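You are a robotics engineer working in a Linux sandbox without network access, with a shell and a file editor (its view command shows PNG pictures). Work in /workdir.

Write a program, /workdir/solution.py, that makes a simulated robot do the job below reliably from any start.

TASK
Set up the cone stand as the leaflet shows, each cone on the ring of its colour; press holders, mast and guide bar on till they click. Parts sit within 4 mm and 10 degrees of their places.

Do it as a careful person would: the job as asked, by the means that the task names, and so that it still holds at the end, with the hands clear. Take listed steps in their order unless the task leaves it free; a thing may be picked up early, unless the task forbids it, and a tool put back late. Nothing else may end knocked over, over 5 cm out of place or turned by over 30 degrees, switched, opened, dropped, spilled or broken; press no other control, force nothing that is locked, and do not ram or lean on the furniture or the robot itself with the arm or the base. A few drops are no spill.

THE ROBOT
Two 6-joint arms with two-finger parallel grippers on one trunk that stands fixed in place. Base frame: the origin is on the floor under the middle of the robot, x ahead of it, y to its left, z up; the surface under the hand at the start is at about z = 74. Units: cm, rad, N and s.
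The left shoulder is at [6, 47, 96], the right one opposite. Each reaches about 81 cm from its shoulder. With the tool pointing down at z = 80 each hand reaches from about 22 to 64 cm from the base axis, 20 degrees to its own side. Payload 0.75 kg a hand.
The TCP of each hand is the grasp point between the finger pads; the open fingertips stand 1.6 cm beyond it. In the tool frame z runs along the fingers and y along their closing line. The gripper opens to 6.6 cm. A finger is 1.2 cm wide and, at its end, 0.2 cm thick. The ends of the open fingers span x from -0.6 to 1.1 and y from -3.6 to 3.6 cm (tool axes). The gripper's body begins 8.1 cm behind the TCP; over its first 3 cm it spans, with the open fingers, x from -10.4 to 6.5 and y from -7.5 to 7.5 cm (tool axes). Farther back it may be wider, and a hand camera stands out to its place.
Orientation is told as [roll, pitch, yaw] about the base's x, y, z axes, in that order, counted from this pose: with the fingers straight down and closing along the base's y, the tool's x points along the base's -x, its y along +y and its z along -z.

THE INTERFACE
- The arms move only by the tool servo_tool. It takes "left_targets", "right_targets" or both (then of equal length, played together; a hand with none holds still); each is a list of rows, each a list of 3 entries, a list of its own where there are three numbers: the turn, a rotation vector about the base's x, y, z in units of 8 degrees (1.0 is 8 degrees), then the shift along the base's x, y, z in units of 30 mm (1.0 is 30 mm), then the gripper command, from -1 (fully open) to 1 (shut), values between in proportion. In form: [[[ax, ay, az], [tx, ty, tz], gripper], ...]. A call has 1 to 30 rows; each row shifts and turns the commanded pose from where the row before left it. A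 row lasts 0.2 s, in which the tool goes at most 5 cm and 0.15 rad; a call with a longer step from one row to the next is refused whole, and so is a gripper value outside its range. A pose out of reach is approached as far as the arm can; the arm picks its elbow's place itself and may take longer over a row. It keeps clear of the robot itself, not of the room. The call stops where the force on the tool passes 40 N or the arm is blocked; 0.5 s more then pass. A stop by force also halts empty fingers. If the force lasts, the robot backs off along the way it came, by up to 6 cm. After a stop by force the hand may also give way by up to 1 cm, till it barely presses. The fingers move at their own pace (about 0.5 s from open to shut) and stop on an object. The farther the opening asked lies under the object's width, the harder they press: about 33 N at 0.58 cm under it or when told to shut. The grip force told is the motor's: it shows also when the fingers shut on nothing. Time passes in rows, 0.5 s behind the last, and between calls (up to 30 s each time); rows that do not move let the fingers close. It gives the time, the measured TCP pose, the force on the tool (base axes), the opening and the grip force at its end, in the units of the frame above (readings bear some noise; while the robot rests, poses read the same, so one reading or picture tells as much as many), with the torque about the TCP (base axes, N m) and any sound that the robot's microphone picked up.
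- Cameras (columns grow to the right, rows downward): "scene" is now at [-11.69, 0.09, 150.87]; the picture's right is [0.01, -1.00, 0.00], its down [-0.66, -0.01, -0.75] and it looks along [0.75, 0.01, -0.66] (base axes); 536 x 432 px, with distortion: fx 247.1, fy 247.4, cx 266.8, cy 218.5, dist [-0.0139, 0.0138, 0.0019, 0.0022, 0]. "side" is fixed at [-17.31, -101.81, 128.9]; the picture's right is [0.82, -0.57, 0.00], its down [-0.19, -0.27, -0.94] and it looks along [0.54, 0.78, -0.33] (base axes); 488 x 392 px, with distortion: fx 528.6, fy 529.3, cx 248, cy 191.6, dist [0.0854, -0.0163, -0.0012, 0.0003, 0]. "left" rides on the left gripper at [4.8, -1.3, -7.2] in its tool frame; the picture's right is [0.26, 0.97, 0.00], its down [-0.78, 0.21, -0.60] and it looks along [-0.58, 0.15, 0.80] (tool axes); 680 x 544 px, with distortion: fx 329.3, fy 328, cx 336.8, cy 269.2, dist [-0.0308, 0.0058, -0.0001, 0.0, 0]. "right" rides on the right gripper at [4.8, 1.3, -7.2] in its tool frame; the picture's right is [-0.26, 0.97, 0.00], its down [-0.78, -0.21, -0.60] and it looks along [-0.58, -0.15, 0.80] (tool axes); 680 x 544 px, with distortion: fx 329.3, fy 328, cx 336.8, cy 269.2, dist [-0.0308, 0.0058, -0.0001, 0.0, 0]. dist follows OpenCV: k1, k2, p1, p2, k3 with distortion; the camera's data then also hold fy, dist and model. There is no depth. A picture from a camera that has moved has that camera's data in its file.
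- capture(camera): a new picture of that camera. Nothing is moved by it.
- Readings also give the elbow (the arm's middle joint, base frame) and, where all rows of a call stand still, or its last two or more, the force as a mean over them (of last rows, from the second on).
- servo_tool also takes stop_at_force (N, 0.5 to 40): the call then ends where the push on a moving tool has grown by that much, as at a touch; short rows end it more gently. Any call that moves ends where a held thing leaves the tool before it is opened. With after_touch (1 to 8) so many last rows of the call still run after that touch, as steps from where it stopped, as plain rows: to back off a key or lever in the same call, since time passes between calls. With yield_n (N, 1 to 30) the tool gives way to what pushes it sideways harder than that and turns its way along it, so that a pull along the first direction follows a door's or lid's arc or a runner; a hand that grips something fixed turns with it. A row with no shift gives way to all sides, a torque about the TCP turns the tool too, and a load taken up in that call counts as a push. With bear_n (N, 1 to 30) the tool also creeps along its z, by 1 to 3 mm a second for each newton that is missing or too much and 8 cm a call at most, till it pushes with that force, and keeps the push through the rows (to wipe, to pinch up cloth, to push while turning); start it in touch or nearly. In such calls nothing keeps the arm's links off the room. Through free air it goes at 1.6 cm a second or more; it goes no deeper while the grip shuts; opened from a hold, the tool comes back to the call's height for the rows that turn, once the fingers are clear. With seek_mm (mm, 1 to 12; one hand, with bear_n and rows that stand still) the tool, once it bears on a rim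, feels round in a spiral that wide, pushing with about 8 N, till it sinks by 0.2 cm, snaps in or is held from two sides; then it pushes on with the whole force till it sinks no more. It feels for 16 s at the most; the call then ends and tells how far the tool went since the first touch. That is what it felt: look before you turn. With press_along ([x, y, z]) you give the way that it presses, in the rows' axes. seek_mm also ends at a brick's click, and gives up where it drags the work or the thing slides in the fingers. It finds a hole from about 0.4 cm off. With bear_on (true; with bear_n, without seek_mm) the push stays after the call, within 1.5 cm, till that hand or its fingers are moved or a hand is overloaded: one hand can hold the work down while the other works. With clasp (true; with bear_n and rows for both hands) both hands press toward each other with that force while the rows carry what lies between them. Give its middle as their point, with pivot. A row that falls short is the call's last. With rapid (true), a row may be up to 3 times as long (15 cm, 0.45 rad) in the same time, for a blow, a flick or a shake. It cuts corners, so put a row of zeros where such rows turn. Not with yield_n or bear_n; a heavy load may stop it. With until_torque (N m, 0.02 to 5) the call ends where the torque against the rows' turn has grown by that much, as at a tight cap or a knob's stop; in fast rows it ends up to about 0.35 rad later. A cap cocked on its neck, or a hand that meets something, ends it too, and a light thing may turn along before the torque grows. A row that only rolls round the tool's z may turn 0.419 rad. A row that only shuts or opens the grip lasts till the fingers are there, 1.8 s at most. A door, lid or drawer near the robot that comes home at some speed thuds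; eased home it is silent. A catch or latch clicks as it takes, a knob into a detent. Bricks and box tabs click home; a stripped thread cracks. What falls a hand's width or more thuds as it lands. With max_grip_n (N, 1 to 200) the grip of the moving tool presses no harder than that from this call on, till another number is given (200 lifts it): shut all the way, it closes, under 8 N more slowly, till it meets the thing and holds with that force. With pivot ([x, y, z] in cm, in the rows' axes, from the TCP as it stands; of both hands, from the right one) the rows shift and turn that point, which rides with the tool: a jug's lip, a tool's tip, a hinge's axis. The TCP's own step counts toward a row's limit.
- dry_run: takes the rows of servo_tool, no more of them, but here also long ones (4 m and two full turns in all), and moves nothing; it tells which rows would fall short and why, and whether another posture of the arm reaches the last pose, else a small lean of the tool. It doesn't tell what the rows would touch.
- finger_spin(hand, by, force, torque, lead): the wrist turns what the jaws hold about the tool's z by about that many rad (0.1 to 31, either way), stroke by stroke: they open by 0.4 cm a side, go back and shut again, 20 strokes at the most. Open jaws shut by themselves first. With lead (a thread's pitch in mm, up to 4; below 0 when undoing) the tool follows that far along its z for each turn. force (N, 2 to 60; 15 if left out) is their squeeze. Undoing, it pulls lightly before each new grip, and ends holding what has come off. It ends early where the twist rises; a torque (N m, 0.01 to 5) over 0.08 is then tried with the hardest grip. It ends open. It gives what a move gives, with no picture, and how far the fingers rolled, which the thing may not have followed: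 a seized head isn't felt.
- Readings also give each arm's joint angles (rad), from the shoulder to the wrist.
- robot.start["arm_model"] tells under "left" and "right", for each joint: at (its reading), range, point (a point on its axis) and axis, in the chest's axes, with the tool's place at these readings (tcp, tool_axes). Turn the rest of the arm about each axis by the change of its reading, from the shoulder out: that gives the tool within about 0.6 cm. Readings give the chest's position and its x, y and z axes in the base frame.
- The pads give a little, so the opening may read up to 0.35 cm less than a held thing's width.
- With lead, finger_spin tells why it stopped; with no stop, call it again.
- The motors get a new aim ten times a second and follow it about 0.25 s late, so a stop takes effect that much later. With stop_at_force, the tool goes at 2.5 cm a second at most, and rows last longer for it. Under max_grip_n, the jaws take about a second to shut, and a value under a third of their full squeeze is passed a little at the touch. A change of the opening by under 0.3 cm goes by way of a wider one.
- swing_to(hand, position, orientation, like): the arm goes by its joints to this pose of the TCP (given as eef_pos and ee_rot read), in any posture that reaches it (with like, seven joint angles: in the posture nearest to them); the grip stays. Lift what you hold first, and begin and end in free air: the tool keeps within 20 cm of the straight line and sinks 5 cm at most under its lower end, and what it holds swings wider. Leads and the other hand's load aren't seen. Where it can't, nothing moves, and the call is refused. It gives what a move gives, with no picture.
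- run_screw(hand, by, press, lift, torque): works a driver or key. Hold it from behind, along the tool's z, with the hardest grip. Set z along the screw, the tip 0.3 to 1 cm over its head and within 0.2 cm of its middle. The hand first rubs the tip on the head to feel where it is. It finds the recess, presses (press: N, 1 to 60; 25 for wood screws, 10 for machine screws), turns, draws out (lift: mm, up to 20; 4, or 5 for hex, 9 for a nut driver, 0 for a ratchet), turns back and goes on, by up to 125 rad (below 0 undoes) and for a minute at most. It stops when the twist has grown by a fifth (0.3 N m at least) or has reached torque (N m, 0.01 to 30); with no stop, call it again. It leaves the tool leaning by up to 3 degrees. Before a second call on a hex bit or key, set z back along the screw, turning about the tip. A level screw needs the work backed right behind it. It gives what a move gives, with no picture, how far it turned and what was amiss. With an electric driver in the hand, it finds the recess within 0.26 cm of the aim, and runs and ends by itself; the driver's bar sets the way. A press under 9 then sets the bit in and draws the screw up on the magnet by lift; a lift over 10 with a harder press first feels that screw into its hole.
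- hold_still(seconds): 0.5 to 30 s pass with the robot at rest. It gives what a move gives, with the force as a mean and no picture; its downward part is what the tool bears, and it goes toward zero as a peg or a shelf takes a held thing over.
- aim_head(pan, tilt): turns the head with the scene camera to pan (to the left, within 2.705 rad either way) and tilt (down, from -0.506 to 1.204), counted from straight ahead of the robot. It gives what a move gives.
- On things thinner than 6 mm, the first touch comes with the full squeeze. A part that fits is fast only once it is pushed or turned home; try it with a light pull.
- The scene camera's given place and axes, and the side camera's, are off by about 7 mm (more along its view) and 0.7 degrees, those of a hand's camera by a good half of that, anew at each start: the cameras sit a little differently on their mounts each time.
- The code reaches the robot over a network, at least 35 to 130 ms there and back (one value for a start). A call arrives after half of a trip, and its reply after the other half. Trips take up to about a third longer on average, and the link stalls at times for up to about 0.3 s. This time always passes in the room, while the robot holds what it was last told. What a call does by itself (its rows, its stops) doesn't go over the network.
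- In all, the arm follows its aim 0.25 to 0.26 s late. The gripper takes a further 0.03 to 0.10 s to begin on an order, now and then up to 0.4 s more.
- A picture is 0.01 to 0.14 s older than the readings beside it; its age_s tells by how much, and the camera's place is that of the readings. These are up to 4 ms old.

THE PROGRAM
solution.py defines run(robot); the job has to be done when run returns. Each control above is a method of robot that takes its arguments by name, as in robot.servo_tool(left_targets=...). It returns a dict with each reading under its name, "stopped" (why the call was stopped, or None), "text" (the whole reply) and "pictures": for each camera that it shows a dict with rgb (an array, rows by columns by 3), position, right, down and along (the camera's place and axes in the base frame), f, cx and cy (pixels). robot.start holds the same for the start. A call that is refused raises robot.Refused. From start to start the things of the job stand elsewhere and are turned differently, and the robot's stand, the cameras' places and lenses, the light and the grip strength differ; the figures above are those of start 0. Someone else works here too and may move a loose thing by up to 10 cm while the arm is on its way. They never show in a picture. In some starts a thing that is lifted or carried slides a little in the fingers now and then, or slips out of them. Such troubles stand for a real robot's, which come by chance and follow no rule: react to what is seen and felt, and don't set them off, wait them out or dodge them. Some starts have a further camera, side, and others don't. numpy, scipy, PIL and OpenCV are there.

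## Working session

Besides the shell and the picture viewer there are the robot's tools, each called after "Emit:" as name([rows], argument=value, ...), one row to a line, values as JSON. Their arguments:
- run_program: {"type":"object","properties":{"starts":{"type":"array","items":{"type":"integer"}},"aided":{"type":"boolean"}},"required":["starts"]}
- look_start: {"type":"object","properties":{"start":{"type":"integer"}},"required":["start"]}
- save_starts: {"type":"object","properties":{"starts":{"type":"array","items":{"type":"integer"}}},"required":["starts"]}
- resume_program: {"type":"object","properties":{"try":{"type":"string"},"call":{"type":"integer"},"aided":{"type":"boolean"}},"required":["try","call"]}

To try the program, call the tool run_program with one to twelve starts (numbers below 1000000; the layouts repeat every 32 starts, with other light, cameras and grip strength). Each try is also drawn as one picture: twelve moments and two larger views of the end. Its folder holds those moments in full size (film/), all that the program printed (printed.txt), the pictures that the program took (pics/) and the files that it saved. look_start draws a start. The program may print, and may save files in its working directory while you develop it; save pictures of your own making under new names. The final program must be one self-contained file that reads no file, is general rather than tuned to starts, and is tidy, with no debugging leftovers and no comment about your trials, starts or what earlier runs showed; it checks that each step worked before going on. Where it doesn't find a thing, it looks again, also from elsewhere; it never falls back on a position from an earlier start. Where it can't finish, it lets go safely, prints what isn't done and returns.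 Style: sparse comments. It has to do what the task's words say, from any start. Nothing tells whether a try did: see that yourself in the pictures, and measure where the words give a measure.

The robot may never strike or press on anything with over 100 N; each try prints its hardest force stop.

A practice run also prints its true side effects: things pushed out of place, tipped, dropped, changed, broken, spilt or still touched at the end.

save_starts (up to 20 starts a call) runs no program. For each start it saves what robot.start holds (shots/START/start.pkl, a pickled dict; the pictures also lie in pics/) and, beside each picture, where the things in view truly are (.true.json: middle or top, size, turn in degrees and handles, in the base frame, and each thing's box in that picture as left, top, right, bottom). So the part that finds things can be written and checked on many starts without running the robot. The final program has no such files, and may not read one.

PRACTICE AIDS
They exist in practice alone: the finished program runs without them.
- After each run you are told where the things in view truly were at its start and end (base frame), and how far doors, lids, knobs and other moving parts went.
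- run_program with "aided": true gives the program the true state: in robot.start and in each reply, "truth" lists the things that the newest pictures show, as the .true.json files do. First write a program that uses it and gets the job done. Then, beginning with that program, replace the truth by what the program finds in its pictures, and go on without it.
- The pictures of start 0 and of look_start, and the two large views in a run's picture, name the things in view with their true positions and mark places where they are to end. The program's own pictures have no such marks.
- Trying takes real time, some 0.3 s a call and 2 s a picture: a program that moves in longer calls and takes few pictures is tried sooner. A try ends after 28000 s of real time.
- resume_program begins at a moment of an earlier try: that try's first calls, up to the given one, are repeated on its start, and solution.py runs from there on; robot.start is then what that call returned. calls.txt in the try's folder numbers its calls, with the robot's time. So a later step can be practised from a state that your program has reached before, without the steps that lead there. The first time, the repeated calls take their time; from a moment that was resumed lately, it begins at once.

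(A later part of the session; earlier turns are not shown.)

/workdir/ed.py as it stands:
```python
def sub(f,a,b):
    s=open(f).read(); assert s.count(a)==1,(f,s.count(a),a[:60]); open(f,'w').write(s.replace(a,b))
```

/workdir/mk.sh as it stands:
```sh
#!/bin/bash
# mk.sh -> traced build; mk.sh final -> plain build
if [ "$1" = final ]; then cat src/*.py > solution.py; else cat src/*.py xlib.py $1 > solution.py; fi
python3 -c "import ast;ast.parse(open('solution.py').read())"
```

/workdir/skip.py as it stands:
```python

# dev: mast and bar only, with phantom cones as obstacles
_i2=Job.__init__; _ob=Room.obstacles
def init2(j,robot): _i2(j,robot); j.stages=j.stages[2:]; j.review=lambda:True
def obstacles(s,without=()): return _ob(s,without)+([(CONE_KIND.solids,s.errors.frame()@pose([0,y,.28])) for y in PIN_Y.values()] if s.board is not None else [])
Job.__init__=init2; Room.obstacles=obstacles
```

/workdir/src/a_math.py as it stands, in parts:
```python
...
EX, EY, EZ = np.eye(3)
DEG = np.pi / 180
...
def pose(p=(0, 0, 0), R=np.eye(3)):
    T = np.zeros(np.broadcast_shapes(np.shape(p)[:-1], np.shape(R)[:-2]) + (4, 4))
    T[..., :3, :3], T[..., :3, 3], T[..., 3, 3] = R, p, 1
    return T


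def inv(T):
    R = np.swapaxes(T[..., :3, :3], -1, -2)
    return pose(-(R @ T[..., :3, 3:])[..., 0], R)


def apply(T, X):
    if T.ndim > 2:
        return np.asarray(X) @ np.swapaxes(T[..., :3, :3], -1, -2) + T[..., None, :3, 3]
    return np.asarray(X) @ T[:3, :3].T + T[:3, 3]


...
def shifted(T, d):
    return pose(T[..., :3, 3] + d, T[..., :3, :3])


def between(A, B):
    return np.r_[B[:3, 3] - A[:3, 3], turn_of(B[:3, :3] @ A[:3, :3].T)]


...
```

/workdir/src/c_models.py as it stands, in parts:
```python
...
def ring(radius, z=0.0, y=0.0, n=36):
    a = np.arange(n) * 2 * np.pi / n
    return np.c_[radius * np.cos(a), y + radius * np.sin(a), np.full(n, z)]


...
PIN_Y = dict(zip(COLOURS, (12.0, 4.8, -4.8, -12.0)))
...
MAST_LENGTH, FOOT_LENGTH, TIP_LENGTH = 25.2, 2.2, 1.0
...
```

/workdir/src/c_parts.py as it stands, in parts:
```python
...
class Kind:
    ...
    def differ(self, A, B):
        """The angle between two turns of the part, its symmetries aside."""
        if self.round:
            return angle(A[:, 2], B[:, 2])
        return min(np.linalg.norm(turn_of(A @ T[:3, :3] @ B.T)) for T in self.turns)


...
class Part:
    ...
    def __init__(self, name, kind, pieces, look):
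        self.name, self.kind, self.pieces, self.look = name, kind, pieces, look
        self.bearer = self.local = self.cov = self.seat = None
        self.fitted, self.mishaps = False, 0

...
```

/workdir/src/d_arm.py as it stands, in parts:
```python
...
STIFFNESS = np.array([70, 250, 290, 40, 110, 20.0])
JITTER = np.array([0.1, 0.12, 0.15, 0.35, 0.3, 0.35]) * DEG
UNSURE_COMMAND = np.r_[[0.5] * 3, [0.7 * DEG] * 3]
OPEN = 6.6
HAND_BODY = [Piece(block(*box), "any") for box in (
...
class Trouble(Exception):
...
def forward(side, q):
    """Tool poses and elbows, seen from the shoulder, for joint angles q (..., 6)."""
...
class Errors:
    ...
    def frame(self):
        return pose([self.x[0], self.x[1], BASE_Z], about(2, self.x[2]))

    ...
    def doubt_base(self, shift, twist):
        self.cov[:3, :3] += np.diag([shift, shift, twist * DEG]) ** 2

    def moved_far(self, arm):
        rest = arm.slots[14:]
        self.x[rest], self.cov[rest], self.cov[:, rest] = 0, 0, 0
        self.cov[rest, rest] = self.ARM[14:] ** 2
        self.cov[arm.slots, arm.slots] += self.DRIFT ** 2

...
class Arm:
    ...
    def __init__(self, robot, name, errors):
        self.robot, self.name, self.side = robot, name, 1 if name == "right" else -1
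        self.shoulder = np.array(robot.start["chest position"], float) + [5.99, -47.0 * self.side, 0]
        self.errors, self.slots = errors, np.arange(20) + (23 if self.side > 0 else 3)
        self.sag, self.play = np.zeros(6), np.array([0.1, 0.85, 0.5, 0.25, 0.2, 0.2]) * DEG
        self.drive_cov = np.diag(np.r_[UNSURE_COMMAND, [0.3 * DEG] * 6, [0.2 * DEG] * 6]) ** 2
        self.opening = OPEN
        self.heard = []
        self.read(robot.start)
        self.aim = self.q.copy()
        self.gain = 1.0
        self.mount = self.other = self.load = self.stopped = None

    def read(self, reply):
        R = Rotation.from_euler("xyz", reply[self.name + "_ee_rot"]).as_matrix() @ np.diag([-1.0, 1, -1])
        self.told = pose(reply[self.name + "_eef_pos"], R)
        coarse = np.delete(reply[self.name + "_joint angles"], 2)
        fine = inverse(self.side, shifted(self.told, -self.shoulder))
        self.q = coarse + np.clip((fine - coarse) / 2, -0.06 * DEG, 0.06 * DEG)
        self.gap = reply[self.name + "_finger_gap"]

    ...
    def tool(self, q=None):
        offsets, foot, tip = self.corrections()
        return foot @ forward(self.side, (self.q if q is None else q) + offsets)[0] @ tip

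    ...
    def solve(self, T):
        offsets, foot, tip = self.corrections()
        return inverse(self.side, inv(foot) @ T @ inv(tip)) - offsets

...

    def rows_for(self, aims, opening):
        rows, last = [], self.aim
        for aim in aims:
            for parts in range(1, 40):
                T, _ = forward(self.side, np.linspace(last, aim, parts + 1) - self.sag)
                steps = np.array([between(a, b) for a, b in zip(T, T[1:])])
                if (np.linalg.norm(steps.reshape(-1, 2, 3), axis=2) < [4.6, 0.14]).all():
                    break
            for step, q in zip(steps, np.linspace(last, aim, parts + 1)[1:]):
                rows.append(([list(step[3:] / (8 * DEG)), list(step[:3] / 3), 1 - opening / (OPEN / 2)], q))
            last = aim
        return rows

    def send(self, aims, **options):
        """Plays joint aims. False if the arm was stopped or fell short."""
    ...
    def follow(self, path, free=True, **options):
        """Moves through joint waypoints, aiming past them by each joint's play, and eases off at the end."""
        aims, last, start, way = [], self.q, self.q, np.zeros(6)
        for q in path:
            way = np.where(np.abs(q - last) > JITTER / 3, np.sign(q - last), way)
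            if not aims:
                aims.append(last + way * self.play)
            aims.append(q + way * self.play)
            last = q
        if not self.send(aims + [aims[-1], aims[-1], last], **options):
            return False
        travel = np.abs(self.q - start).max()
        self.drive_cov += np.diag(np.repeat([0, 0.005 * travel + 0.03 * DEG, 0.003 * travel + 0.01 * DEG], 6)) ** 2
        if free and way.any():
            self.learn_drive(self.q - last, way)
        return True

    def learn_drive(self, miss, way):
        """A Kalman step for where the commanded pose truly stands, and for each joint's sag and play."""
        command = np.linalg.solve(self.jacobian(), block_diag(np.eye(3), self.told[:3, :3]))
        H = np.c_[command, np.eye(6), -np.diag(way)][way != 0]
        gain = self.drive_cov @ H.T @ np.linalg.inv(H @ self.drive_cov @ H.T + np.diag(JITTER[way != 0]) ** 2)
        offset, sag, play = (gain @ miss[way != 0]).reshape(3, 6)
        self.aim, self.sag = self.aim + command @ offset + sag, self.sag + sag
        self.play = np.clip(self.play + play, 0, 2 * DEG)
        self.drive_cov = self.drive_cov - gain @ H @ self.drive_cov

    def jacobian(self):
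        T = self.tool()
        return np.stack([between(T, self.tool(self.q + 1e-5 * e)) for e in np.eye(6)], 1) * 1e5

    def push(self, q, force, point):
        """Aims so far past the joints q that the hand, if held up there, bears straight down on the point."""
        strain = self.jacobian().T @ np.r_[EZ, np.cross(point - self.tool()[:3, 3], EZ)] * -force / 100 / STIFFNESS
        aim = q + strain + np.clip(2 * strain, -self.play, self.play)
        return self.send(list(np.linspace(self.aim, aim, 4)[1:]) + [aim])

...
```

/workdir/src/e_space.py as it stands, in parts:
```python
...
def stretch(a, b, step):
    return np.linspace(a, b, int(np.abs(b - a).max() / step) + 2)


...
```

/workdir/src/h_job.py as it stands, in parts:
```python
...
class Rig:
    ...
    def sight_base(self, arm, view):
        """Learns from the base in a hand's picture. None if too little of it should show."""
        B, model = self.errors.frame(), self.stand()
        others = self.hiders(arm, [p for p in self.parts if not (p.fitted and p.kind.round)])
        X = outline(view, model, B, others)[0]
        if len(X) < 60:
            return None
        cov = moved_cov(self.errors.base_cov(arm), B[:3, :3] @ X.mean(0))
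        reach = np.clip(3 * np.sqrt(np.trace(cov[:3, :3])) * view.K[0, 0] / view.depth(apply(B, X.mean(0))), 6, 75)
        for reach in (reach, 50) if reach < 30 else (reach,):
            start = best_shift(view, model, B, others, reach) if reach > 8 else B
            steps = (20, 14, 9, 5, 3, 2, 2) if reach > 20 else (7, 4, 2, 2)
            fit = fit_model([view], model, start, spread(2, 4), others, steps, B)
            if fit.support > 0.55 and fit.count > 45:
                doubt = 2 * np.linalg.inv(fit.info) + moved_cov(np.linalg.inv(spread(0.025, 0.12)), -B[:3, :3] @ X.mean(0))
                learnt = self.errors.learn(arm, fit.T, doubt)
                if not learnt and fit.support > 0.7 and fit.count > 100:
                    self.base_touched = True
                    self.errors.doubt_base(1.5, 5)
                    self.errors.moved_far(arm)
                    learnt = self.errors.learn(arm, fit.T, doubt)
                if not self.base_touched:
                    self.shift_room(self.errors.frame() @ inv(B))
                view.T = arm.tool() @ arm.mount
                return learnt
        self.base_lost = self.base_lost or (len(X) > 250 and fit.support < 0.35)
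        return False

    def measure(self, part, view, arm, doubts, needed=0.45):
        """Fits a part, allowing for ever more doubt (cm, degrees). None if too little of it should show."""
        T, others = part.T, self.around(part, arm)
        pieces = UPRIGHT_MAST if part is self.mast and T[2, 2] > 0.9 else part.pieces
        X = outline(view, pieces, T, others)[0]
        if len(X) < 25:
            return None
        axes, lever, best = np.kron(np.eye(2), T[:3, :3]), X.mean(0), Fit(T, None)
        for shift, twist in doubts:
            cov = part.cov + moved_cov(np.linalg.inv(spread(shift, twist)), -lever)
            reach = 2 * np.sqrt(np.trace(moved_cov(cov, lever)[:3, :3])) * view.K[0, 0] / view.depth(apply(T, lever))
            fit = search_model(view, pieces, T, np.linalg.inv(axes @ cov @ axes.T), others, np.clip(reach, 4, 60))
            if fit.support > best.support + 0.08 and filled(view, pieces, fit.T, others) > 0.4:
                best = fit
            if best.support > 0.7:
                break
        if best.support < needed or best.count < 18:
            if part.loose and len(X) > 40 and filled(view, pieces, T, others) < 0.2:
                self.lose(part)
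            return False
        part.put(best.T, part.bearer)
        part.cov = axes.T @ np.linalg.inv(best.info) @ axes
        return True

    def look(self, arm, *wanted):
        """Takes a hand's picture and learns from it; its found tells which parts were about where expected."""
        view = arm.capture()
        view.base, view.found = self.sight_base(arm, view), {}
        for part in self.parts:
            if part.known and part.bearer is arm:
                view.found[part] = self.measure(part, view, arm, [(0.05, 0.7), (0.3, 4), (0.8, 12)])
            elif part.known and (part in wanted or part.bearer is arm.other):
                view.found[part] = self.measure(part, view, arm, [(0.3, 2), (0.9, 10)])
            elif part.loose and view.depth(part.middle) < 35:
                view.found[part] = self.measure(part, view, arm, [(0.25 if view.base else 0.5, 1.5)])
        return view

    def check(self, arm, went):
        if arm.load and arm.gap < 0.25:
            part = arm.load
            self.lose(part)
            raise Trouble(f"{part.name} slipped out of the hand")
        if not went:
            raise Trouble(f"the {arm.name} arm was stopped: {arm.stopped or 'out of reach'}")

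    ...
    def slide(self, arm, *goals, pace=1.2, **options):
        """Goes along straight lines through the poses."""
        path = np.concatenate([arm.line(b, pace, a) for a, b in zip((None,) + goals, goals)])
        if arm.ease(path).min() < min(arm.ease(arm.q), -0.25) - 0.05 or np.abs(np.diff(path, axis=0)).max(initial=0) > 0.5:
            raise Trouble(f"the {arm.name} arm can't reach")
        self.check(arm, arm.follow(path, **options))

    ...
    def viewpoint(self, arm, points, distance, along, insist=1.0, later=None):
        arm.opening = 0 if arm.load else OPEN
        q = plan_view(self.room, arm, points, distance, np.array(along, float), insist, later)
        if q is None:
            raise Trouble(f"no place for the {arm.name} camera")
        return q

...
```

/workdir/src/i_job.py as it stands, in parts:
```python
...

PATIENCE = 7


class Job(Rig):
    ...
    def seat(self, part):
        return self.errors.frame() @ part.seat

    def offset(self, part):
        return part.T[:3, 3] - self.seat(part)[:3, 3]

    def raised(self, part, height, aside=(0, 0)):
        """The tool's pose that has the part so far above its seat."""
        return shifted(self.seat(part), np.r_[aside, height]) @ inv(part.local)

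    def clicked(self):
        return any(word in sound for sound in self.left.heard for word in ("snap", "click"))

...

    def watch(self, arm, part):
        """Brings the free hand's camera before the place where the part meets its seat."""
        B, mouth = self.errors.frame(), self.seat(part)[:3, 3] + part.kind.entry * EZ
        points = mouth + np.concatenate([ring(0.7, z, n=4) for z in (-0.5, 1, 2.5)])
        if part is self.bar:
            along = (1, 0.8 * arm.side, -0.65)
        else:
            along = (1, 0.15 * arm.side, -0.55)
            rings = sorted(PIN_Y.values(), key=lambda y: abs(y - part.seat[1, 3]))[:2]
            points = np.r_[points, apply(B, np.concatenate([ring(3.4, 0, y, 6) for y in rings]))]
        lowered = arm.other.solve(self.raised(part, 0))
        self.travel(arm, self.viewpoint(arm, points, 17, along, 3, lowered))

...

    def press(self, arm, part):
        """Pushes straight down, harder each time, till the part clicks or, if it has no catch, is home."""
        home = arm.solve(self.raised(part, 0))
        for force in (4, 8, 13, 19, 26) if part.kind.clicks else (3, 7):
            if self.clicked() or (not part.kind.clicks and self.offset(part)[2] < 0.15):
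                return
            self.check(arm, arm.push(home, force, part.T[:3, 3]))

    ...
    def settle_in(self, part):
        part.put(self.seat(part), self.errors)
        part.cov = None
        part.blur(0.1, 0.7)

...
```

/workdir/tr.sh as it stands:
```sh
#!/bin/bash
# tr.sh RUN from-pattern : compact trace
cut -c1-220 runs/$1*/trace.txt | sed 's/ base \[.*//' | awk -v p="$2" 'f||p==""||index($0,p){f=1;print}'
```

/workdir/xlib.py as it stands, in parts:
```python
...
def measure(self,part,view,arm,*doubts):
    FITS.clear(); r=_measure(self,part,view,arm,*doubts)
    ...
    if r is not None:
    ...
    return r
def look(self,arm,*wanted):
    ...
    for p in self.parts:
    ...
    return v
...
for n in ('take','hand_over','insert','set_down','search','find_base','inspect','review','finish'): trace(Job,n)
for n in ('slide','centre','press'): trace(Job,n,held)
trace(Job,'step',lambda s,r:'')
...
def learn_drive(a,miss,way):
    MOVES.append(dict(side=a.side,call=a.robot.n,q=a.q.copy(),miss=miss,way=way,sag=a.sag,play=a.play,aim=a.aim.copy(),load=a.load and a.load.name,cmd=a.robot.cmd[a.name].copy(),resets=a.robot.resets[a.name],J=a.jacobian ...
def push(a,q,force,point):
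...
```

```bash
cd /workdir && rm -rf src_old1 && cp -r src src_old5 && cat > p1.py <<'EOF'
from ed import sub
A='src/d_arm.py'
sub(A,'''JITTER = np.array([0.1, 0.12, 0.15, 0.35, 0.3, 0.35]) * DEG
UNSURE_COMMAND = np.r_[[0.5] * 3, [0.7 * DEG] * 3]
''','''PLAY = np.array([0.14, 0.85, 0.41, 0.18, 0.12, 0.12]) * DEG
SAG = np.array([0, -0.69, 0.45, 0, 0, 0]) * DEG
SAG_BY_LEVER = np.array([0, 0.034, 0, 0.055, 0.032, 0]) * DEG
JITTER = np.array([0.1, 0.16, 0.2, 0.25, 0.2, 0.25]) * DEG
UNSURE_COMMAND = np.r_[[0.5] * 3, [0.7 * DEG] * 3]
''')
sub(A,'''        self.sag, self.play = np.zeros(6), np.array([0.1, 0.85, 0.5, 0.25, 0.2, 0.2]) * DEG
        self.drive_cov = np.diag(np.r_[UNSURE_COMMAND, [0.3 * DEG] * 6, [0.2 * DEG] * 6]) ** 2
''','''        self.sag, self.play = SAG, PLAY
        self.drive_cov = np.diag(np.r_[UNSURE_COMMAND, JITTER, 0.25 * PLAY]) ** 2
''')
sub(A,'''    def rows_for(self, aims, opening):
''','''    def commanded(self, q):
        """The poses to command so that the joints, sagging under the hand's weight, come to rest at q."""
        height = lambda q: forward(self.side, q)[0][..., 2, :] @ [0, 0, -10, 1]
        levers = (height(q)[:, None] - height(q[:, None] + 1e-4 * np.eye(6))) * 1e4
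        return forward(self.side, q - self.sag - SAG_BY_LEVER * levers)[0]

    def rows_for(self, aims, opening):
''')
sub(A,'''                T, _ = forward(self.side, np.linspace(last, aim, parts + 1) - self.sag)
''','''                T = self.commanded(np.linspace(last, aim, parts + 1))
''')
sub(A,'''        if not self.send(aims + [aims[-1], aims[-1], last], **options):
            return False
        travel = np.abs(self.q - start).max()
        self.drive_cov += np.diag(np.repeat([0, 0.005 * travel + 0.03 * DEG, 0.003 * travel + 0.01 * DEG], 6)) ** 2
''','''        resting = (way == 0) * np.clip(self.aim - start, -2 * JITTER, 2 * JITTER)
        if not self.send(np.array(aims + [aims[-1], aims[-1], last]) + resting, **options):
            return False
        travel = np.abs(self.q - start).max()
        self.drive_cov += np.diag(np.r_[np.zeros(6), JITTER * (0.1 + 0.4 * travel), PLAY * (0.01 + 0.05 * travel)]) ** 2
''')
sub(A,'''        command = np.linalg.solve(self.jacobian(), block_diag''','''        command = np.linalg.solve(self.jacobian(self.tool()[:3, 3]), block_diag''')
sub(A,'''    def jacobian(self):
        T = self.tool()
        return np.stack([between(T, self.tool(self.q + 1e-5 * e)) for e in np.eye(6)], 1) * 1e5
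''','''    def jacobian(self, point):
        """How a point that rides with the hand shifts and turns with each joint."""
        T = pose(point)
        moved = self.tool(self.q + 1e-5 * np.eye(6)) @ inv(self.tool()) @ T
        return np.stack([between(T, M) for M in moved], 1) * 1e5
''')
sub(A,'''        strain = self.jacobian().T @ np.r_[EZ, np.cross(point - self.tool()[:3, 3], EZ)] * -force / 100 / STIFFNESS
''','''        strain = self.jacobian(point)[2] * -force / 100 / STIFFNESS
''')
sub('xlib.py','J=a.jacobian()','J=a.jacobian(a.tool()[:3,3])')

P='src/c_parts.py'
sub(P,'''        self.bearer = self.local = self.cov = self.seat = None
''','''        self.bearer = self.local = self.cov = self.seat = self.viewer = None
''')
H='src/h_job.py'
sub(H,'''        part.cov = axes.T @ np.linalg.inv(best.info) @ axes
''','''        part.cov, part.viewer = axes.T @ np.linalg.inv(best.info) @ axes, arm
''')
sub(H,'''            elif part.known and (part in wanted or part.bearer is arm.other):
''','''            elif part.known and part.bearer is arm.other and part.viewer is arm:
                view.found[part] = self.measure(part, view, arm, [(0.08, 0.3), (0.3, 2), (0.9, 10)])
            elif part.known and (part in wanted or part.bearer is arm.other):
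''')
sub(H,'''            self.errors.moved_far(arm)
        if not (went''','''            self.errors.moved_far(arm)
            if arm.load:
                arm.load.viewer = None
        if not (went''')
J='src/i_job.py'
sub(J,'''PATIENCE = 7
''','''PATIENCE = 7
HOVER = 0.9
''')
s=open(J).read(); a=s.index('    def watch('); b=s.index('    def press(')
s=s[:a]+'''    def watch(self, arm, part, aslant):
        """Brings the free hand's camera before the place where the part meets its seat."""
        B, mouth = self.errors.frame(), self.seat(part)[:3, 3] + part.kind.entry * EZ
        points = mouth + np.concatenate([ring(0.7, z, n=4) for z in (-0.5, 1, 2.5)])
        if part is self.bar:
            along = (1, 1.2 * arm.side, -0.75) if aslant else (1, 0, -0.4)
        else:
            along = (1, 0.5 * arm.side, -1.3) if aslant else (1, 0, -0.4)
            rings = sorted(PIN_Y.values(), key=lambda y: abs(y - part.seat[1, 3]))[:2]
            points = np.r_[points, apply(B, np.concatenate([ring(3.4, 0, y, 6) for y in rings]))]
        lowered = arm.other.solve(self.raised(part, 0))
        self.travel(arm, self.viewpoint(arm, points, 17, along, 3, lowered))

    def aligned(self, arm, part):
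        """Looks at the held part and its seat. False unless both were seen."""
        view = self.look(arm)
        if part is not self.bar:
            return bool(view.base and view.found.get(part))
        seen = self.measure(self.mast, view, arm, [(0.12, 0.1), (0.5, 0.1)], 0.68)
        part.seat[:2, 3] = apply(self.mast.local, MAST_LENGTH * EZ)[:2]
        return bool(seen and view.found.get(part))

    def lower(self, arm, part, aside):
        """Lowers the part into the mouth of its seat by the shoulder alone, so that no other joint's play spoils the aim."""
        for left in range(6, -1, -1):
            miss, J = self.offset(part) - np.r_[aside, part.kind.entry], arm.jacobian(part.T[:3, 3])[:3, :3]
            rise = J[:, 1] / J[2, 1]
            if not left or np.linalg.norm(miss - miss[2] * rise) < (0.14 if part.kind.round else 0.09):
                break
            step = np.linalg.solve(J, HOVER * rise - miss)
            self.check(arm, arm.follow([arm.q + np.r_[step * (np.abs(step) > JITTER[:3] / 2), 0, 0, 0]]))
        goal = arm.q - (miss[2] + 0.8) / J[2, 1] * np.eye(6)[1]
        self.check(arm, arm.follow(stretch(arm.q, goal, 0.3 * DEG)[1:], free=False))
        for force in (4, 8):
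            if not self.clicked() and self.offset(part)[2] > part.kind.entry - 0.55:
                self.check(arm, arm.push(arm.q, force, part.T[:3, 3]))

    def enter(self, arm, part):
        """Brings the part over its seat and into the mouth of it, with the other hand's camera to help at need."""
        kind, eye = part.kind, arm
        if part is self.bar:
            self.settle_in(self.mast)
        self.travel(arm, arm.solve(self.raised(part, kind.entry + 2)))
        for attempt, aside in enumerate(((0, 0), (0, 0), (0, 0), (0.25, 0), (-0.25, 0), (0, 0.2), (0, -0.2))):
            seen = self.aligned(arm, part) and kind.round and part.mishaps + attempt < 2
            for aslant in (True, False):
                if not seen:
                    eye = arm.other
                    self.watch(eye, part, aslant)
                    seen = self.aligned(eye, part) and kind.round
            if self.base_lost:
                raise Trouble("the base isn't where it was")
            self.offered.add(part)
            self.base_touched = True
            self.slide(arm, self.raised(part, kind.entry + HOVER + 0.1, aside), pace=0.6)
            if not kind.round:
                self.aligned(eye, part)
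            self.lower(arm, part, aside)
            self.errors.doubt_base(0.15, 0.4)
            if self.clicked():
                return
            self.aligned(eye, part)
            miss = self.offset(part)
            if miss[2] < kind.entry - 0.4 and np.hypot(*miss[:2]) < 0.7 and kind.differ(part.T[:3, :3], self.seat(part)[:3, :3]) < 12 * DEG:
                return
            self.slide(arm, shifted(arm.tool(), (kind.entry + 1.6 - miss[2]) * EZ), pace=0.6, free=False)
        raise Trouble(f"{part.name} didn't find its seat")

'''+s[b:]
open(J,'w').write(s)
sub('xlib.py',"('slide','centre','press')","('slide','lower','press')")
EOF
python3 p1.py && cat fake.py && cat fall.sh
```

```text
# kinematic stand-in: checks the planning and the job's logic on all layouts
from dev import *
import types, traceback, warnings; warnings.simplefilter("ignore")
LEAF={0:(17,2,-1),4:(14.5,-1.1,-2),6:(18.1,.4,-9),11:(16,6.3,7),14:(17.4,-1.7,8),17:(13.4,-10.8,5),28:(14.1,-1.4,2),29:(13.1,-.2,0),8:(17.5,3,-10),24:(15,-4.5,6),31:(15.5,-10.6,-1),27:(15.5,.3,4),13:(17.5,-1.9,6),2:(16,0,0)}
def truth_poses(n,seed):
    T=things(n); rng=np.random.default_rng(n*10+seed)
    b=[t for t in T if t['name']=='stand base'][0]['centre']; B=pose([b[0],b[1],77.5]); board=pose([b[0]-5.5,b[1],75.3])
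    out=[]
    for t in sorted([t for t in T if t['name']=='cone holder'],key=lambda t:-t['centre'][1]):
        c=np.array(t['centre']); l=c-board[:3,3]; e=np.abs(l[:2])-[15,31]
        d=np.array([np.sign(l[0]),0,0]) if e[0]>e[1] else np.array([0,np.sign(l[1]),0])
        R=turn(np.cross(EZ,d)*t['tilt']*DEG); out.append(pose(c-R@[0,0,2.1],R))
    C=sorted([t for t in T if t['name']=='overlock cone'],key=lambda t:-t['centre'][1]); assert len(C)==4 and len(out)==4,(n,len(C),len(out))
    if seed%2: C=[C[1],C[0],C[3],C[2]]
    for t in (C[2],C[0],C[3],C[1]):
        R=max((about(2,(t['yaw']+s)*DEG)@about(1,t['tilt']*DEG) for s in (-90,90)),key=lambda R:(R[:2,2]@((t['centre']-board[:3,3])[:2]/[15**2,31**2]))*(1 if seed<2 else rng.normal())); out.append(pose(np.array(t['centre'])-R@[0,0,5.3],R))
    t=[t for t in T if t['name']=='stand mast'][0]; R=about(0,np.pi/2); out.append(pose(np.array(t['centre'])-R@[0,0,12.6],R))
    t=[t for t in T if t['name']=='guide bar'][0]; R=about(2,(t['yaw']+90)*DEG)@about(1,t['tilt']*DEG); out.append(pose(np.array(t['centre'])-R@[0,0,.85],R))
    lf=[t for t in T if 'cone' in t['name'] and t['size'][0]>35 and 'board' not in t['name']]
    x,y,a=LEAF.get(n,(15,0,0)); leaf=pose([b[0]+x,b[1]+y,74],about(2,a*DEG)@about(1,LEAFLET_LEAN))
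    if lf:
        R=about(2,(lf[0]['yaw']+90)*DEG); leaf=pose(np.r_[lf[0]['centre'][:2],74]-9.65*R[:,0],R@about(1,LEAFLET_LEAN))
    return B,board,leaf,out
class Fake:
    Refused=Exception
    def __init__(s,n): s.start=start(n); s.state=dict(s.start); s.rows=0; s.worst=(9,''); s.tag=''
    def servo_tool(s,**k):
        job=s.job; name='left' if 'left_targets' in k else 'right'; arm=getattr(job,name); st=s.state; rows=k[name+'_targets']
        T=s.cmd[name]; qs=[]
        for r,t,g in rows:
            T=nudge(T,np.r_[np.array(t)*3,np.array(r)*8*DEG]); qs.append(inverse(arm.side,T))
        s.cmd[name]=T; s.rows+=len(rows)+3; q=qs[-1]; W=shifted(T,arm.shoulder); gap=3.3*(1-g)
        if gap<.1:
            for p in job.parts:
                if p is arm.load or p.known and min(x.distance(apply(inv(p.T),apply(W,PINCH))) for x in p.kind.solids)<.8: gap={HOLDER_KIND:3.4,CONE_KIND:4.3,MAST_KIND:.9,BAR_KIND:1.2}[p.kind]
        st.update({name+'_eef_pos':W[:3,3],name+'_ee_rot':Rotation.from_matrix(W[:3,:3]@np.diag([-1.,1,-1])).as_euler('xyz'),name+'_joint angles':np.insert(q,2,0),name+'_finger_gap':gap,'stopped':None,'heard':None})
        load=arm.load; room=job.room; u=room.unsure; room.unsure=False
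        P,rad=arm.balls(np.array(qs),gap); hb=hand_balls(arm.side,gap); rad[:len(hb)]=hb[:,3]
        near=[p for p in job.parts if p.known and (p is load or p.bearer is arm.other or gap>.1 and arm.opening==0 and p is job.current)]
        c=(distances(room.bodies(near),P,rad+3)-rad).min(); o=room.standing(arm.other); c2=apart(P,rad,*o).min()+.5
        room.unsure=u
        if min(c,c2)<s.worst[0]: s.worst=(round(float(min(c,c2)),2),s.tag+(' arm' if c2<c else ''))
        return dict(st)
class FakeJob(Job):
    def __init__(s,n,seed):
        r=Fake(n); super().__init__(r); r.job=s; s.truth=truth_poses(n,seed); r.cmd={}; s.notes=[]
        for a in s.arms:
            v=View(r.start['pictures'][a.name]); a.mount=inv(a.told)@v.read; a.q=PARKED.copy(); a.aim=a.q.copy(); r.cmd[a.name]=forward(a.side,a.q)[0]; a.play*=0; a.learn_drive=lambda *x:0
            W=shifted(r.cmd[a.name],a.shoulder)
            r.state.update({a.name+'_eef_pos':W[:3,3],a.name+'_ee_rot':Rotation.from_matrix(W[:3,:3]@np.diag([-1.,1,-1])).as_euler('xyz'),a.name+'_joint angles':np.insert(a.q,2,0)})
    def calibrate(s,a): pass
    def find_base(s):
        B,s.room.board,s.room.leaflet,_=s.truth; s.errors.place_base(B,0,0)
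    def search(s,needed):
        for p,T in zip(s.parts,s.truth[3]):
            if not p.known: p.put(T); p.blur(.3,3)
        s.room.unsure=False
    def identify(s,*a): pass
    def review(s): return True
    def press(s,arm,part):
        s.slide(arm,s.raised(part,0))
        if part.kind.clicks: arm.heard.append('snap')
    def measure(s,*a): return True
    def look(s,arm,*w): return types.SimpleNamespace(base=True,found={p:True for p in s.parts})
    def choose_grip(s,part):
        r=super().choose_grip(part); nm=part.name.split()[1][:3]
        s.notes.append(f'{nm}:{r[1].name[0].upper()}{r[0]:.1f}' if r else nm+':NONE'); return r
    def enter(s,arm,part):
        if part.kind is BAR_KIND or part.kind is MAST_KIND:
            g=inv(part.local); s.notes.append(f"[{apply(g,PINCH)[1+(part.kind is MAST_KIND)]:.0f}{'x' if abs(g[2,1])>.9 else ''},{np.degrees(angle(g[:3,2],-EZ)):.0f},e{arm.ease(arm.solve(s.raised(part,1))):.1f}]")
        return super().enter(arm,part)
def tagged(name,note=None):
    f=getattr(Job,name)
    def g(s,*a,**k):
        old=s.robot.tag; s.robot.tag=name+' '+' '.join(x.name for x in a if hasattr(x,'name'))
        try:
            r=f(s,*a,**k)
            if note and r is not False: s.notes.append(note)
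            return r
        except Trouble: raise
        except Exception: traceback.print_exc(limit=-3); sys.exit(1)
        finally: s.robot.tag=old
    setattr(FakeJob,name,g)
tagged('take');tagged('insert');tagged('hand_over','HAND');tagged('set_down','DOWN');tagged('watch');tagged('park');tagged('step')
if __name__=='__main__':
    ns=[int(a) for a in sys.argv[1].split(',')] if len(sys.argv)>1 and sys.argv[1]!='all' else range(32); seed=int(sys.argv[2]) if len(sys.argv)>2 else 0
    for n in ns:
        t0=time.process_time(); j=FakeJob(n,seed); import dev; dev.print=lambda *a,**k: j.notes.append('!'+str(a[-1]).replace(' ','_')); j.work(); j.finish()
        print(n,j.truth[0][:2,3],'OK  ' if all(p.fitted for p in j.parts) else 'FAIL',' '.join(j.notes),'|',j.robot.worst,f'sim {j.robot.rows*.2:.0f} cpu {time.process_time()-t0:.0f}',flush=True)
#!/bin/bash
export OMP_NUM_THREADS=1 OPENBLAS_NUM_THREADS=1
timeout 560 python3 fake.py $(seq -s, 0 2 31) $1 > v/f0.txt 2>&1 & timeout 560 python3 fake.py $(seq -s, 1 2 31) $1 > v/f1.txt 2>&1; wait; cat v/f0.txt v/f1.txt | grep '^[0-9]' | sort -n | sed 's/hol://g' | cut -c1-230 | head -34
```

```bash
cd /workdir && python3 - <<'EOF'
from ed import sub
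sub('fake.py','a.play*=0;','a.play=0*a.play; a.sag=0*a.sag; SAG_BY_LEVER[:]=0;')
EOF
export OMP_NUM_THREADS=1; (timeout 500 python3 fake.py 14,4,29 2>&1 | tail -5 | cut -c1-250) & timeout 500 python3 fake.py 6,15,26 2>&1 | tail -5 | cut -c1-250; wait; ./mk.sh skip.py
```

```text
6 [58.   0.5] OK   hol:R5.4 hol:L5.4 hol:L5.1 hol:R5.1 red:R5.4 gre:L5.2 blu:L2.9 HAND yel:R2.9 HAND mas:R3.5 [17,75,e0.3] gui:R1.0 HAND [-6,70,e1.0] | (0.13, 'take right the guide bar') sim 525 cpu 12
15 [53.   0.5] OK   hol:L5.4 hol:R5.4 hol:L5.4 hol:R5.3 blu:L4.9 gre:L5.4 red:R5.3 yel:L4.9 mas:R4.5 [14,55,e0.9] gui:R-9.7 DOWN gui:R2.4 [6,50,e1.0] | (-0.21, 'take right the guide bar') sim 469 cpu 11
26 [53.  -4.5] OK   hol:L5.4 hol:R5.4 hol:L5.2 hol:R5.3 yel:R5.1 red:R5.3 gre:L5.3 blu:L3.1 HAND mas:R4.6 [14,55,e1.0] gui:R0.3 [-3,40,e0.6] | (-0.21, 'take right the guide bar') sim 451 cpu 9
14 [58.   5.5] OK   hol:L5.4 hol:L5.4 hol:R5.0 hol:R4.4 blu:L4.9 gre:L5.4 red:R4.6 yel:L5.2 mas:L2.2 [16,90,e1.0] gui:L1.0 [10,50,e0.8] | (0.31, 'take left the guide bar') sim 429 cpu 12
4 [53.  -4.5] OK   hol:R5.4 hol:L5.4 hol:R5.4 hol:L5.3 gre:L5.4 red:R5.3 yel:L5.2 blu:L1.6 HAND mas:R4.6 [14,55,e1.0] gui:L0.9 [-10,50,e1.0] | (0.36, 'take right the mast') sim 451 cpu 9
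29 [53.   5.5] OK   hol:L5.4 hol:R5.4 hol:L5.4 hol:R5.2 blu:L5.2 red:R5.0 gre:L2.2 HAND yel:R-0.6 HAND mas:R4.0 [16,65,e0.6] gui:R1.2 HAND [-6,40,e1.0] | (-0.09, 'take right the yellow cone') sim 544 cpu 11
```

Emit:
run_program(starts=[14,4,29,15], aided=true)

```text
start 14: the program ran to its end; ended at 186 s after 78 calls; force stops 0; side effects: none; picture: runs/022_start14/film.png
truly, at the start (base frame, cm): overlock cone middle [55.9, -14.7, 80.6], turned 90.0 degrees; overlock cone middle [52.8, 39.8, 79.3], turned 28.0 degrees; overlock cone middle [40.6, -12.4, 80.6], turned -147.0 degrees; overlock cone middle [43.6, 27.1, 80.6], turned 68.0 degrees; cone holder middle [37.7, 38.4, 76.8], turned -35.0 degrees; cone holder middle [55.8, 25.1, 77.4], turned 177.0 degrees; cone holder middle [35.7, -20.6, 76.8], turned -70.0 degrees; cone holder middle [47.3, -28.0, 76.1], turned 34.0 degrees; stand mast middle [47.5, 5.6, 76.6], turned -110.0 degrees; guide bar middle [37.7, 6.5, 76.1], turned -90.0 degrees; cone stand board middle [52.5, 5.5, 75.3], turned -90.0 degrees; stand base middle [58.0, 5.5, 78.3], turned -90.0 degrees
truly, at the end (base frame, cm): overlock cone middle [55.9, -14.7, 80.6], turned 90.0 degrees; overlock cone middle [52.8, 39.8, 79.3], turned 28.0 degrees; overlock cone middle [40.6, -12.4, 80.6], turned -147.0 degrees; overlock cone middle [43.6, 27.1, 80.6], turned 68.0 degrees; cone holder middle [37.7, 38.4, 76.8], turned -35.0 degrees; cone holder middle [55.8, 25.1, 77.4], turned 177.0 degrees; cone holder middle [35.7, -20.6, 76.8], turned -70.0 degrees; cone holder middle [47.3, -28.0, 76.1], turned 34.0 degrees; stand mast middle [61.9, -13.1, 77.4], turned 8.0 degrees; guide bar middle [37.7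, 6.5, 76.1], turned -90.0 degrees
Trouble: the mast didn't click
Trouble: the mast slipped out of the hand
Trouble: list indices must be integers or slices, not numpy.bool
Not fitted: a holder, a holder, a holder, a holder, the yellow cone, the green cone, the red cone, the blue cone, the mast, the guide bar
sim 186 real 230 cpu 18 looks 21 fmax 16

start 4: the program ran to its end; ended at 242 s after 94 calls; force stops 0; side effects: ts cone yellow on the floor; picture: runs/022_start4/film.png
truly, at the start (base frame, cm): overlock cone middle [33.2, -17.9, 80.6], turned 55.0 degrees; overlock cone middle [54.5, 23.8, 80.6], turned -133.0 degrees; overlock cone middle [46.4, -28.0, 80.6], turned -118.0 degrees; overlock cone middle [72.3, 22.5, 76.4], turned 99.0 degrees; cone holder middle [47.2, 32.3, 76.1], turned 66.0 degrees; cone holder middle [40.3, 22.8, 77.4], turned 134.0 degrees; cone holder middle [61.0, -35.3, 77.4], turned -159.0 degrees; cone holder middle [36.9, -38.2, 76.1], turned 28.0 degrees; stand mast middle [42.5, -4.4, 76.6], turned -117.0 degrees; guide bar middle [31.2, 18.2, 74.9], turned 86.0 degrees; cone stand board middle [47.5, -4.5, 75.3], turned -90.0 degrees; stand base middle [53.0, -4.5, 78.3], turned -90.0 degrees
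truly, at the end (base frame, cm): overlock cone middle [29.2, -17.3, 2.4], turned -105.0 degrees; overlock cone middle [54.5, 23.8, 80.6], turned -133.0 degrees; overlock cone middle [46.4, -28.0, 80.6], turned -118.0 degrees; overlock cone middle [72.3, 22.5, 76.4], turned 99.0 degrees; cone holder middle [47.2, 32.3, 76.1], turned 66.0 degrees; cone holder middle [40.3, 22.8, 77.4], turned 134.0 degrees; cone holder middle [61.0, -35.3, 77.4], turned -159.0 degrees; cone holder middle [36.9, -38.2, 76.1], turned 28.0 degrees; stand mast middle [53.0, -4.5, 90.3], turned 91.0 degrees; guide bar middle [53.0, -4.5, 102.8], turned 92.0 degrees
Trouble: the hand didn't get to the mast
Not fitted: a holder, a holder, a holder, a holder, the yellow cone, the green cone, the red cone, the blue cone
sim 242 real 277 cpu 29 looks 26 fmax 30

start 29: the program ran to its end; ended at 253 s after 101 calls; force stops 0; side effects: none; picture: runs/022_start29/film.png
truly, at the start (base frame, cm): overlock cone middle [70.7, -21.8, 76.3], turned -105.0 degrees; overlock cone middle [51.3, 34.8, 80.6], turned -81.0 degrees; overlock cone middle [47.8, -34.9, 76.4], turned 43.0 degrees; overlock cone middle [59.9, 45.3, 76.4], turned 90.0 degrees; cone holder middle [32.6, 32.0, 77.4], turned 111.0 degrees; cone holder middle [54.7, 27.2, 77.4], turned -176.0 degrees; cone holder middle [45.4, -16.7, 77.4], turned 79.0 degrees; cone holder middle [33.4, -22.0, 77.4], turned 20.0 degrees; stand mast middle [42.5, 5.6, 76.6], turned -117.0 degrees; guide bar middle [28.9, 8.2, 74.8], turned -85.0 degrees; cone stand board middle [47.5, 5.5, 75.3], turned -90.0 degrees; stand base middle [53.0, 5.5, 78.3], turned -90.0 degrees
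truly, at the end (base frame, cm): overlock cone middle [70.7, -21.8, 76.3], turned -105.0 degrees; overlock cone middle [51.3, 34.8, 80.6], turned -81.0 degrees; overlock cone middle [47.8, -34.9, 76.4], turned 43.0 degrees; overlock cone middle [59.9, 45.3, 76.4], turned 90.0 degrees; cone holder middle [32.6, 32.0, 77.4], turned 111.0 degrees; cone holder middle [54.7, 27.2, 77.4], turned -176.0 degrees; cone holder middle [45.4, -16.7, 77.4], turned 79.0 degrees; cone holder middle [33.4, -22.0, 77.4], turned 20.0 degrees; stand mast middle [53.0, 5.5, 90.3], turned 90.0 degrees; guide bar middle [53.0, 5.5, 102.8], turned 89.0 degrees
Not fitted: a holder, a holder, a holder, a holder, the yellow cone, the green cone, the red cone, the blue cone
sim 253 real 300 cpu 23 looks 31 fmax 13

start 15: the program ran to its end; ended at 327 s after 143 calls; force stops 0; side effects: none; picture: runs/022_start15/film.png
truly, at the start (base frame, cm): overlock cone middle [39.9, -19.0, 80.6], turned -118.0 degrees; overlock cone middle [49.0, 24.3, 80.6], turned 25.0 degrees; overlock cone middle [46.3, -34.1, 79.3], turned 0.0 degrees; overlock cone middle [57.2, 34.9, 79.3], turned -142.0 degrees; cone holder middle [37.3, 36.0, 76.1], turned -111.0 degrees; cone holder middle [35.9, 19.5, 77.4], turned 23.0 degrees; cone holder middle [30.2, -27.8, 76.8], turned -88.0 degrees; cone holder middle [55.8, -34.5, 76.1], turned -106.0 degrees; stand mast middle [42.5, 0.6, 76.6], turned -115.0 degrees; guide bar middle [31.4, -1.4, 74.9], turned -86.0 degrees; cone stand board middle [47.5, 0.5, 75.3], turned -90.0 degrees; stand base middle [53.0, 0.5, 78.3], turned -90.0 degrees
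truly, at the end (base frame, cm): overlock cone middle [39.9, -19.0, 80.6], turned -118.0 degrees; overlock cone middle [49.0, 24.3, 80.6], turned 25.0 degrees; overlock cone middle [46.3, -34.1, 79.3], turned 0.0 degrees; overlock cone middle [57.2, 34.9, 79.3], turned -142.0 degrees; cone holder middle [37.3, 36.0, 76.1], turned -111.0 degrees; cone holder middle [35.9, 19.5, 77.4], turned 23.0 degrees; cone holder middle [30.2, -27.8, 76.8], turned -88.0 degrees; cone holder middle [55.8, -34.5, 76.1], turned -106.0 degrees; stand mast middle [53.0, 0.5, 90.3], turned 90.0 degrees; guide bar middle [46.5, -27.2, 76.1], turned -177.0 degrees
Trouble: the guide bar didn't click
Trouble: the guide bar didn't click
Trouble: the guide bar didn't click
Not fitted: a holder, a holder, a holder, a holder, the yellow cone, the green cone, the red cone, the blue cone, the guide bar
sim 327 real 414 cpu 33 looks 39 fmax 7
```

```bash
cd /workdir && ./tr.sh 022_start14 'choose_grip the mast' | cut -c1-190 | head -70
```

```text
    choose_grip the mast: 2.06 left pinch [-0.13  0.48 16.5 ] z [ 0.26 -0.97 -0.  ] toolz [ 0.27 -0.   -0.96]
[21 t57 r61] take left the mast
  look 8 left base True 0.31 0.2 hol+0.73 yel+0.76 red+0.60 mas+0.96 gui+0.66 1.1s
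        mas true [47.5, 5.6, 76.6] tilt 90/90 err [-0.44 -0.32 -0.  ]
    slide left: F [-3.7, 5.1, 1.1] gap 3.38
    slide left: F [1.2, -2.3, 0.0] gap 3.38
    slide left: F [1.4, -1.8, -0.6] gap 0.87
  look 9 left base True 0.05 0.1 mas+0.97 gui+0.74 0.4s
        mas true [47.4, 5.7, 80.7] tilt 90/90 err [-0.34 -0.38  0.03]
[28 t72 r79] insert left the mast
  look 10 left base None 0.0 0.0 mas+0.77 0.4s
        mas true [58.0, 5.4, 94.1] tilt 0/0 err [-0.26 -0.3   0.05]
  look 11 right base True 0.21 0.2 hol+0.90 mas+0.90 0.3s
        mas true [58.0, 5.5, 94.1] tilt 0/0 err [-0.31 -0.44 -0.04]
  look 12 right base True 0.05 0.2 mas+0.72 0.4s
        mas true [57.9, 5.5, 94.1] tilt 0/0 err [-0.37 -0.5   0.09]
    slide left: F [0.8, -0.5, -1.4] gap 0.87 off [0.02 0.05 3.28] true [58.1, 5.6, 93.5] tilt 1/0 err [-0.4  -0.46  0.08]
  look 13 right base True 0.04 0.0 mas+0.70 0.5s
        mas true [58.1, 5.6, 93.5] tilt 1/0 err [-0.39 -0.43  0.09]
    lower left the mast: F [-1.4, 1.3, -1.8] gap 0.87 off [0.   0.14 1.63] true [58.3, 5.5, 91.8] tilt 1/1 err [-0.43 -0.39  0.12]
  look 14 right base True 0.0 0.0 mas+0.96 0.8s
        mas true [58.3, 5.5, 91.8] tilt 1/7 err [ 0.67 -0.24  0.04]
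    slide left: F [0.1, 0.6, 1.5] gap 0.88 off [ 0.11 -0.04  0.65] true [57.2, 5.4, 90.9] tilt 4/1 err [ 0.71 -0.18  0.05]
    push 4: F [-0.4, 0.2, 10.3] moved [-0.04 -0.03 -0.02]
    push 8: F [1.1, 0.2, 14.4] moved [ 0.03  0.01 -0.1 ]
    push 13: F [1.9, -0.2, 15.3] moved [ 0.04  0.2  -1.19]
    push 19: F [3.3, -1.6, 14.0] moved [ 0.1   0.37 -1.27]
    push 26: F [5.5, -0.6, 14.6] moved [ 0.07  0.5  -1.72]
    press left the mast: F [5.5, -0.6, 14.6] gap 0.87 off [-0.4   2.19 -3.73] true [57.2, 5.9, 90.5] tilt 4/4 err [ 0.74  0.67 -3.97]
Trouble: the mast didn't click
    >> heard None stopped stopped in row 13 (left hand): the arm was blocked; the commanded pose is now the measured one
  look 15 left base None 0.0 0.0 yel+0.60 mas+0.67 0.7s
        mas true [57.4, 5.9, 90.5] tilt 4/9 err [-0.75  0.68 -3.97]
[51 t120 r154] insert left the mast
  look 16 left base None 0.0 0.0 mas+0.77 0.3s
        mas true [57.9, 5.0, 98.3] tilt 8/1 err [-0.4   0.04 -4.22]
  look 17 right base True 0.05 0.1 hol+0.91 mas-0.35 0.7s
        mas true [57.9, 5.0, 98.3] tilt 7/1 err [-0.38  0.04 -4.14]
  look 18 right base True 0.04 0.0 mas-0.31 0.6s
        mas true [57.9, 5.0, 98.4] tilt 7/1 err [-0.39  0.04 -4.22]
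    slide left: F [1.6, -1.0, -0.9] gap 0.85 off [0.03 0.15 3.07] true [58.0, 5.1, 97.6] tilt 7/0 err [-0.44  0.09 -4.23]
  look 19 right base True 0.01 0.0 mas-0.29 0.5s
        mas true [58.0, 5.1, 97.6] tilt 8/0 err [-0.44  0.09 -4.23]
    lower left the mast: F [1.1, 0.4, -0.9] gap 0.85 off [-0.17  0.19  1.31] true [58.1, 5.0, 95.8] tilt 6/2 err [-0.5   0.08 -4.2 ]
  look 20 right base True 0.01 0.0 mas-0.26 0.7s
        mas true [58.1, 5.0, 95.8] tilt 6/2 err [-0.5   0.08 -4.2 ]
    slide left: F [-1.6, 0.2, -0.6] gap 0.85 off [-0.2   0.09  0.06] true [57.8, 5.0, 94.5] tilt 7/0 err [-0.42  0.11 -4.14]
    push 4: F [0.2, 0.3, 0.8] moved [-0.13  0.09 -1.33]
    push 8: F [0.6, -0.1, 4.3] moved [-0.05  0.02 -0.72]
    push 13: F [-1.7, 0.6, 11.5] moved [-0.01  0.09 -0.05]
    push 19: F [0.1, 1.1, 14.9] moved [-0.07 -0.01 -0.51]
    >> heard None stopped stopped in row 4 (left hand): the held thing left the tool; the commanded pose is now the measured one
    push 26: F [-1.8, 0.1, 0.0] moved [-0.85  0.37 -4.15]
Trouble: the mast slipped out of the hand
[73 t167 r217] inspect the mast
Traceback (most recent call last):
  File "solution.py", line 2049, in step
    self.inspect(gone[0])
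    ~~~~~~~~~~~~^^^^^^^^^
  File "solution.py", line 2173, in g
    try: r=f(self,*a,**k)
           ~^^^^^^^^^^^^^
  File "solution.py", line 1984, in inspect
    arm = self.arms[(seat[1, 3] < 0) ^ (attempt > 1)]
          ~~~~~~~~~^^^^^^^^^^^^^^^^^^^^^^^^^^^^^^^^^^
TypeError: list indices must be integers or slices, not numpy.bool

Trouble: list indices must be integers or slices, not numpy.bool
[75 t172 r220] finish 
Not fitted: a holder, a holder, a holder, a holder, the yellow cone, the green cone, the red cone, the blue cone, the mast, the guide bar
```

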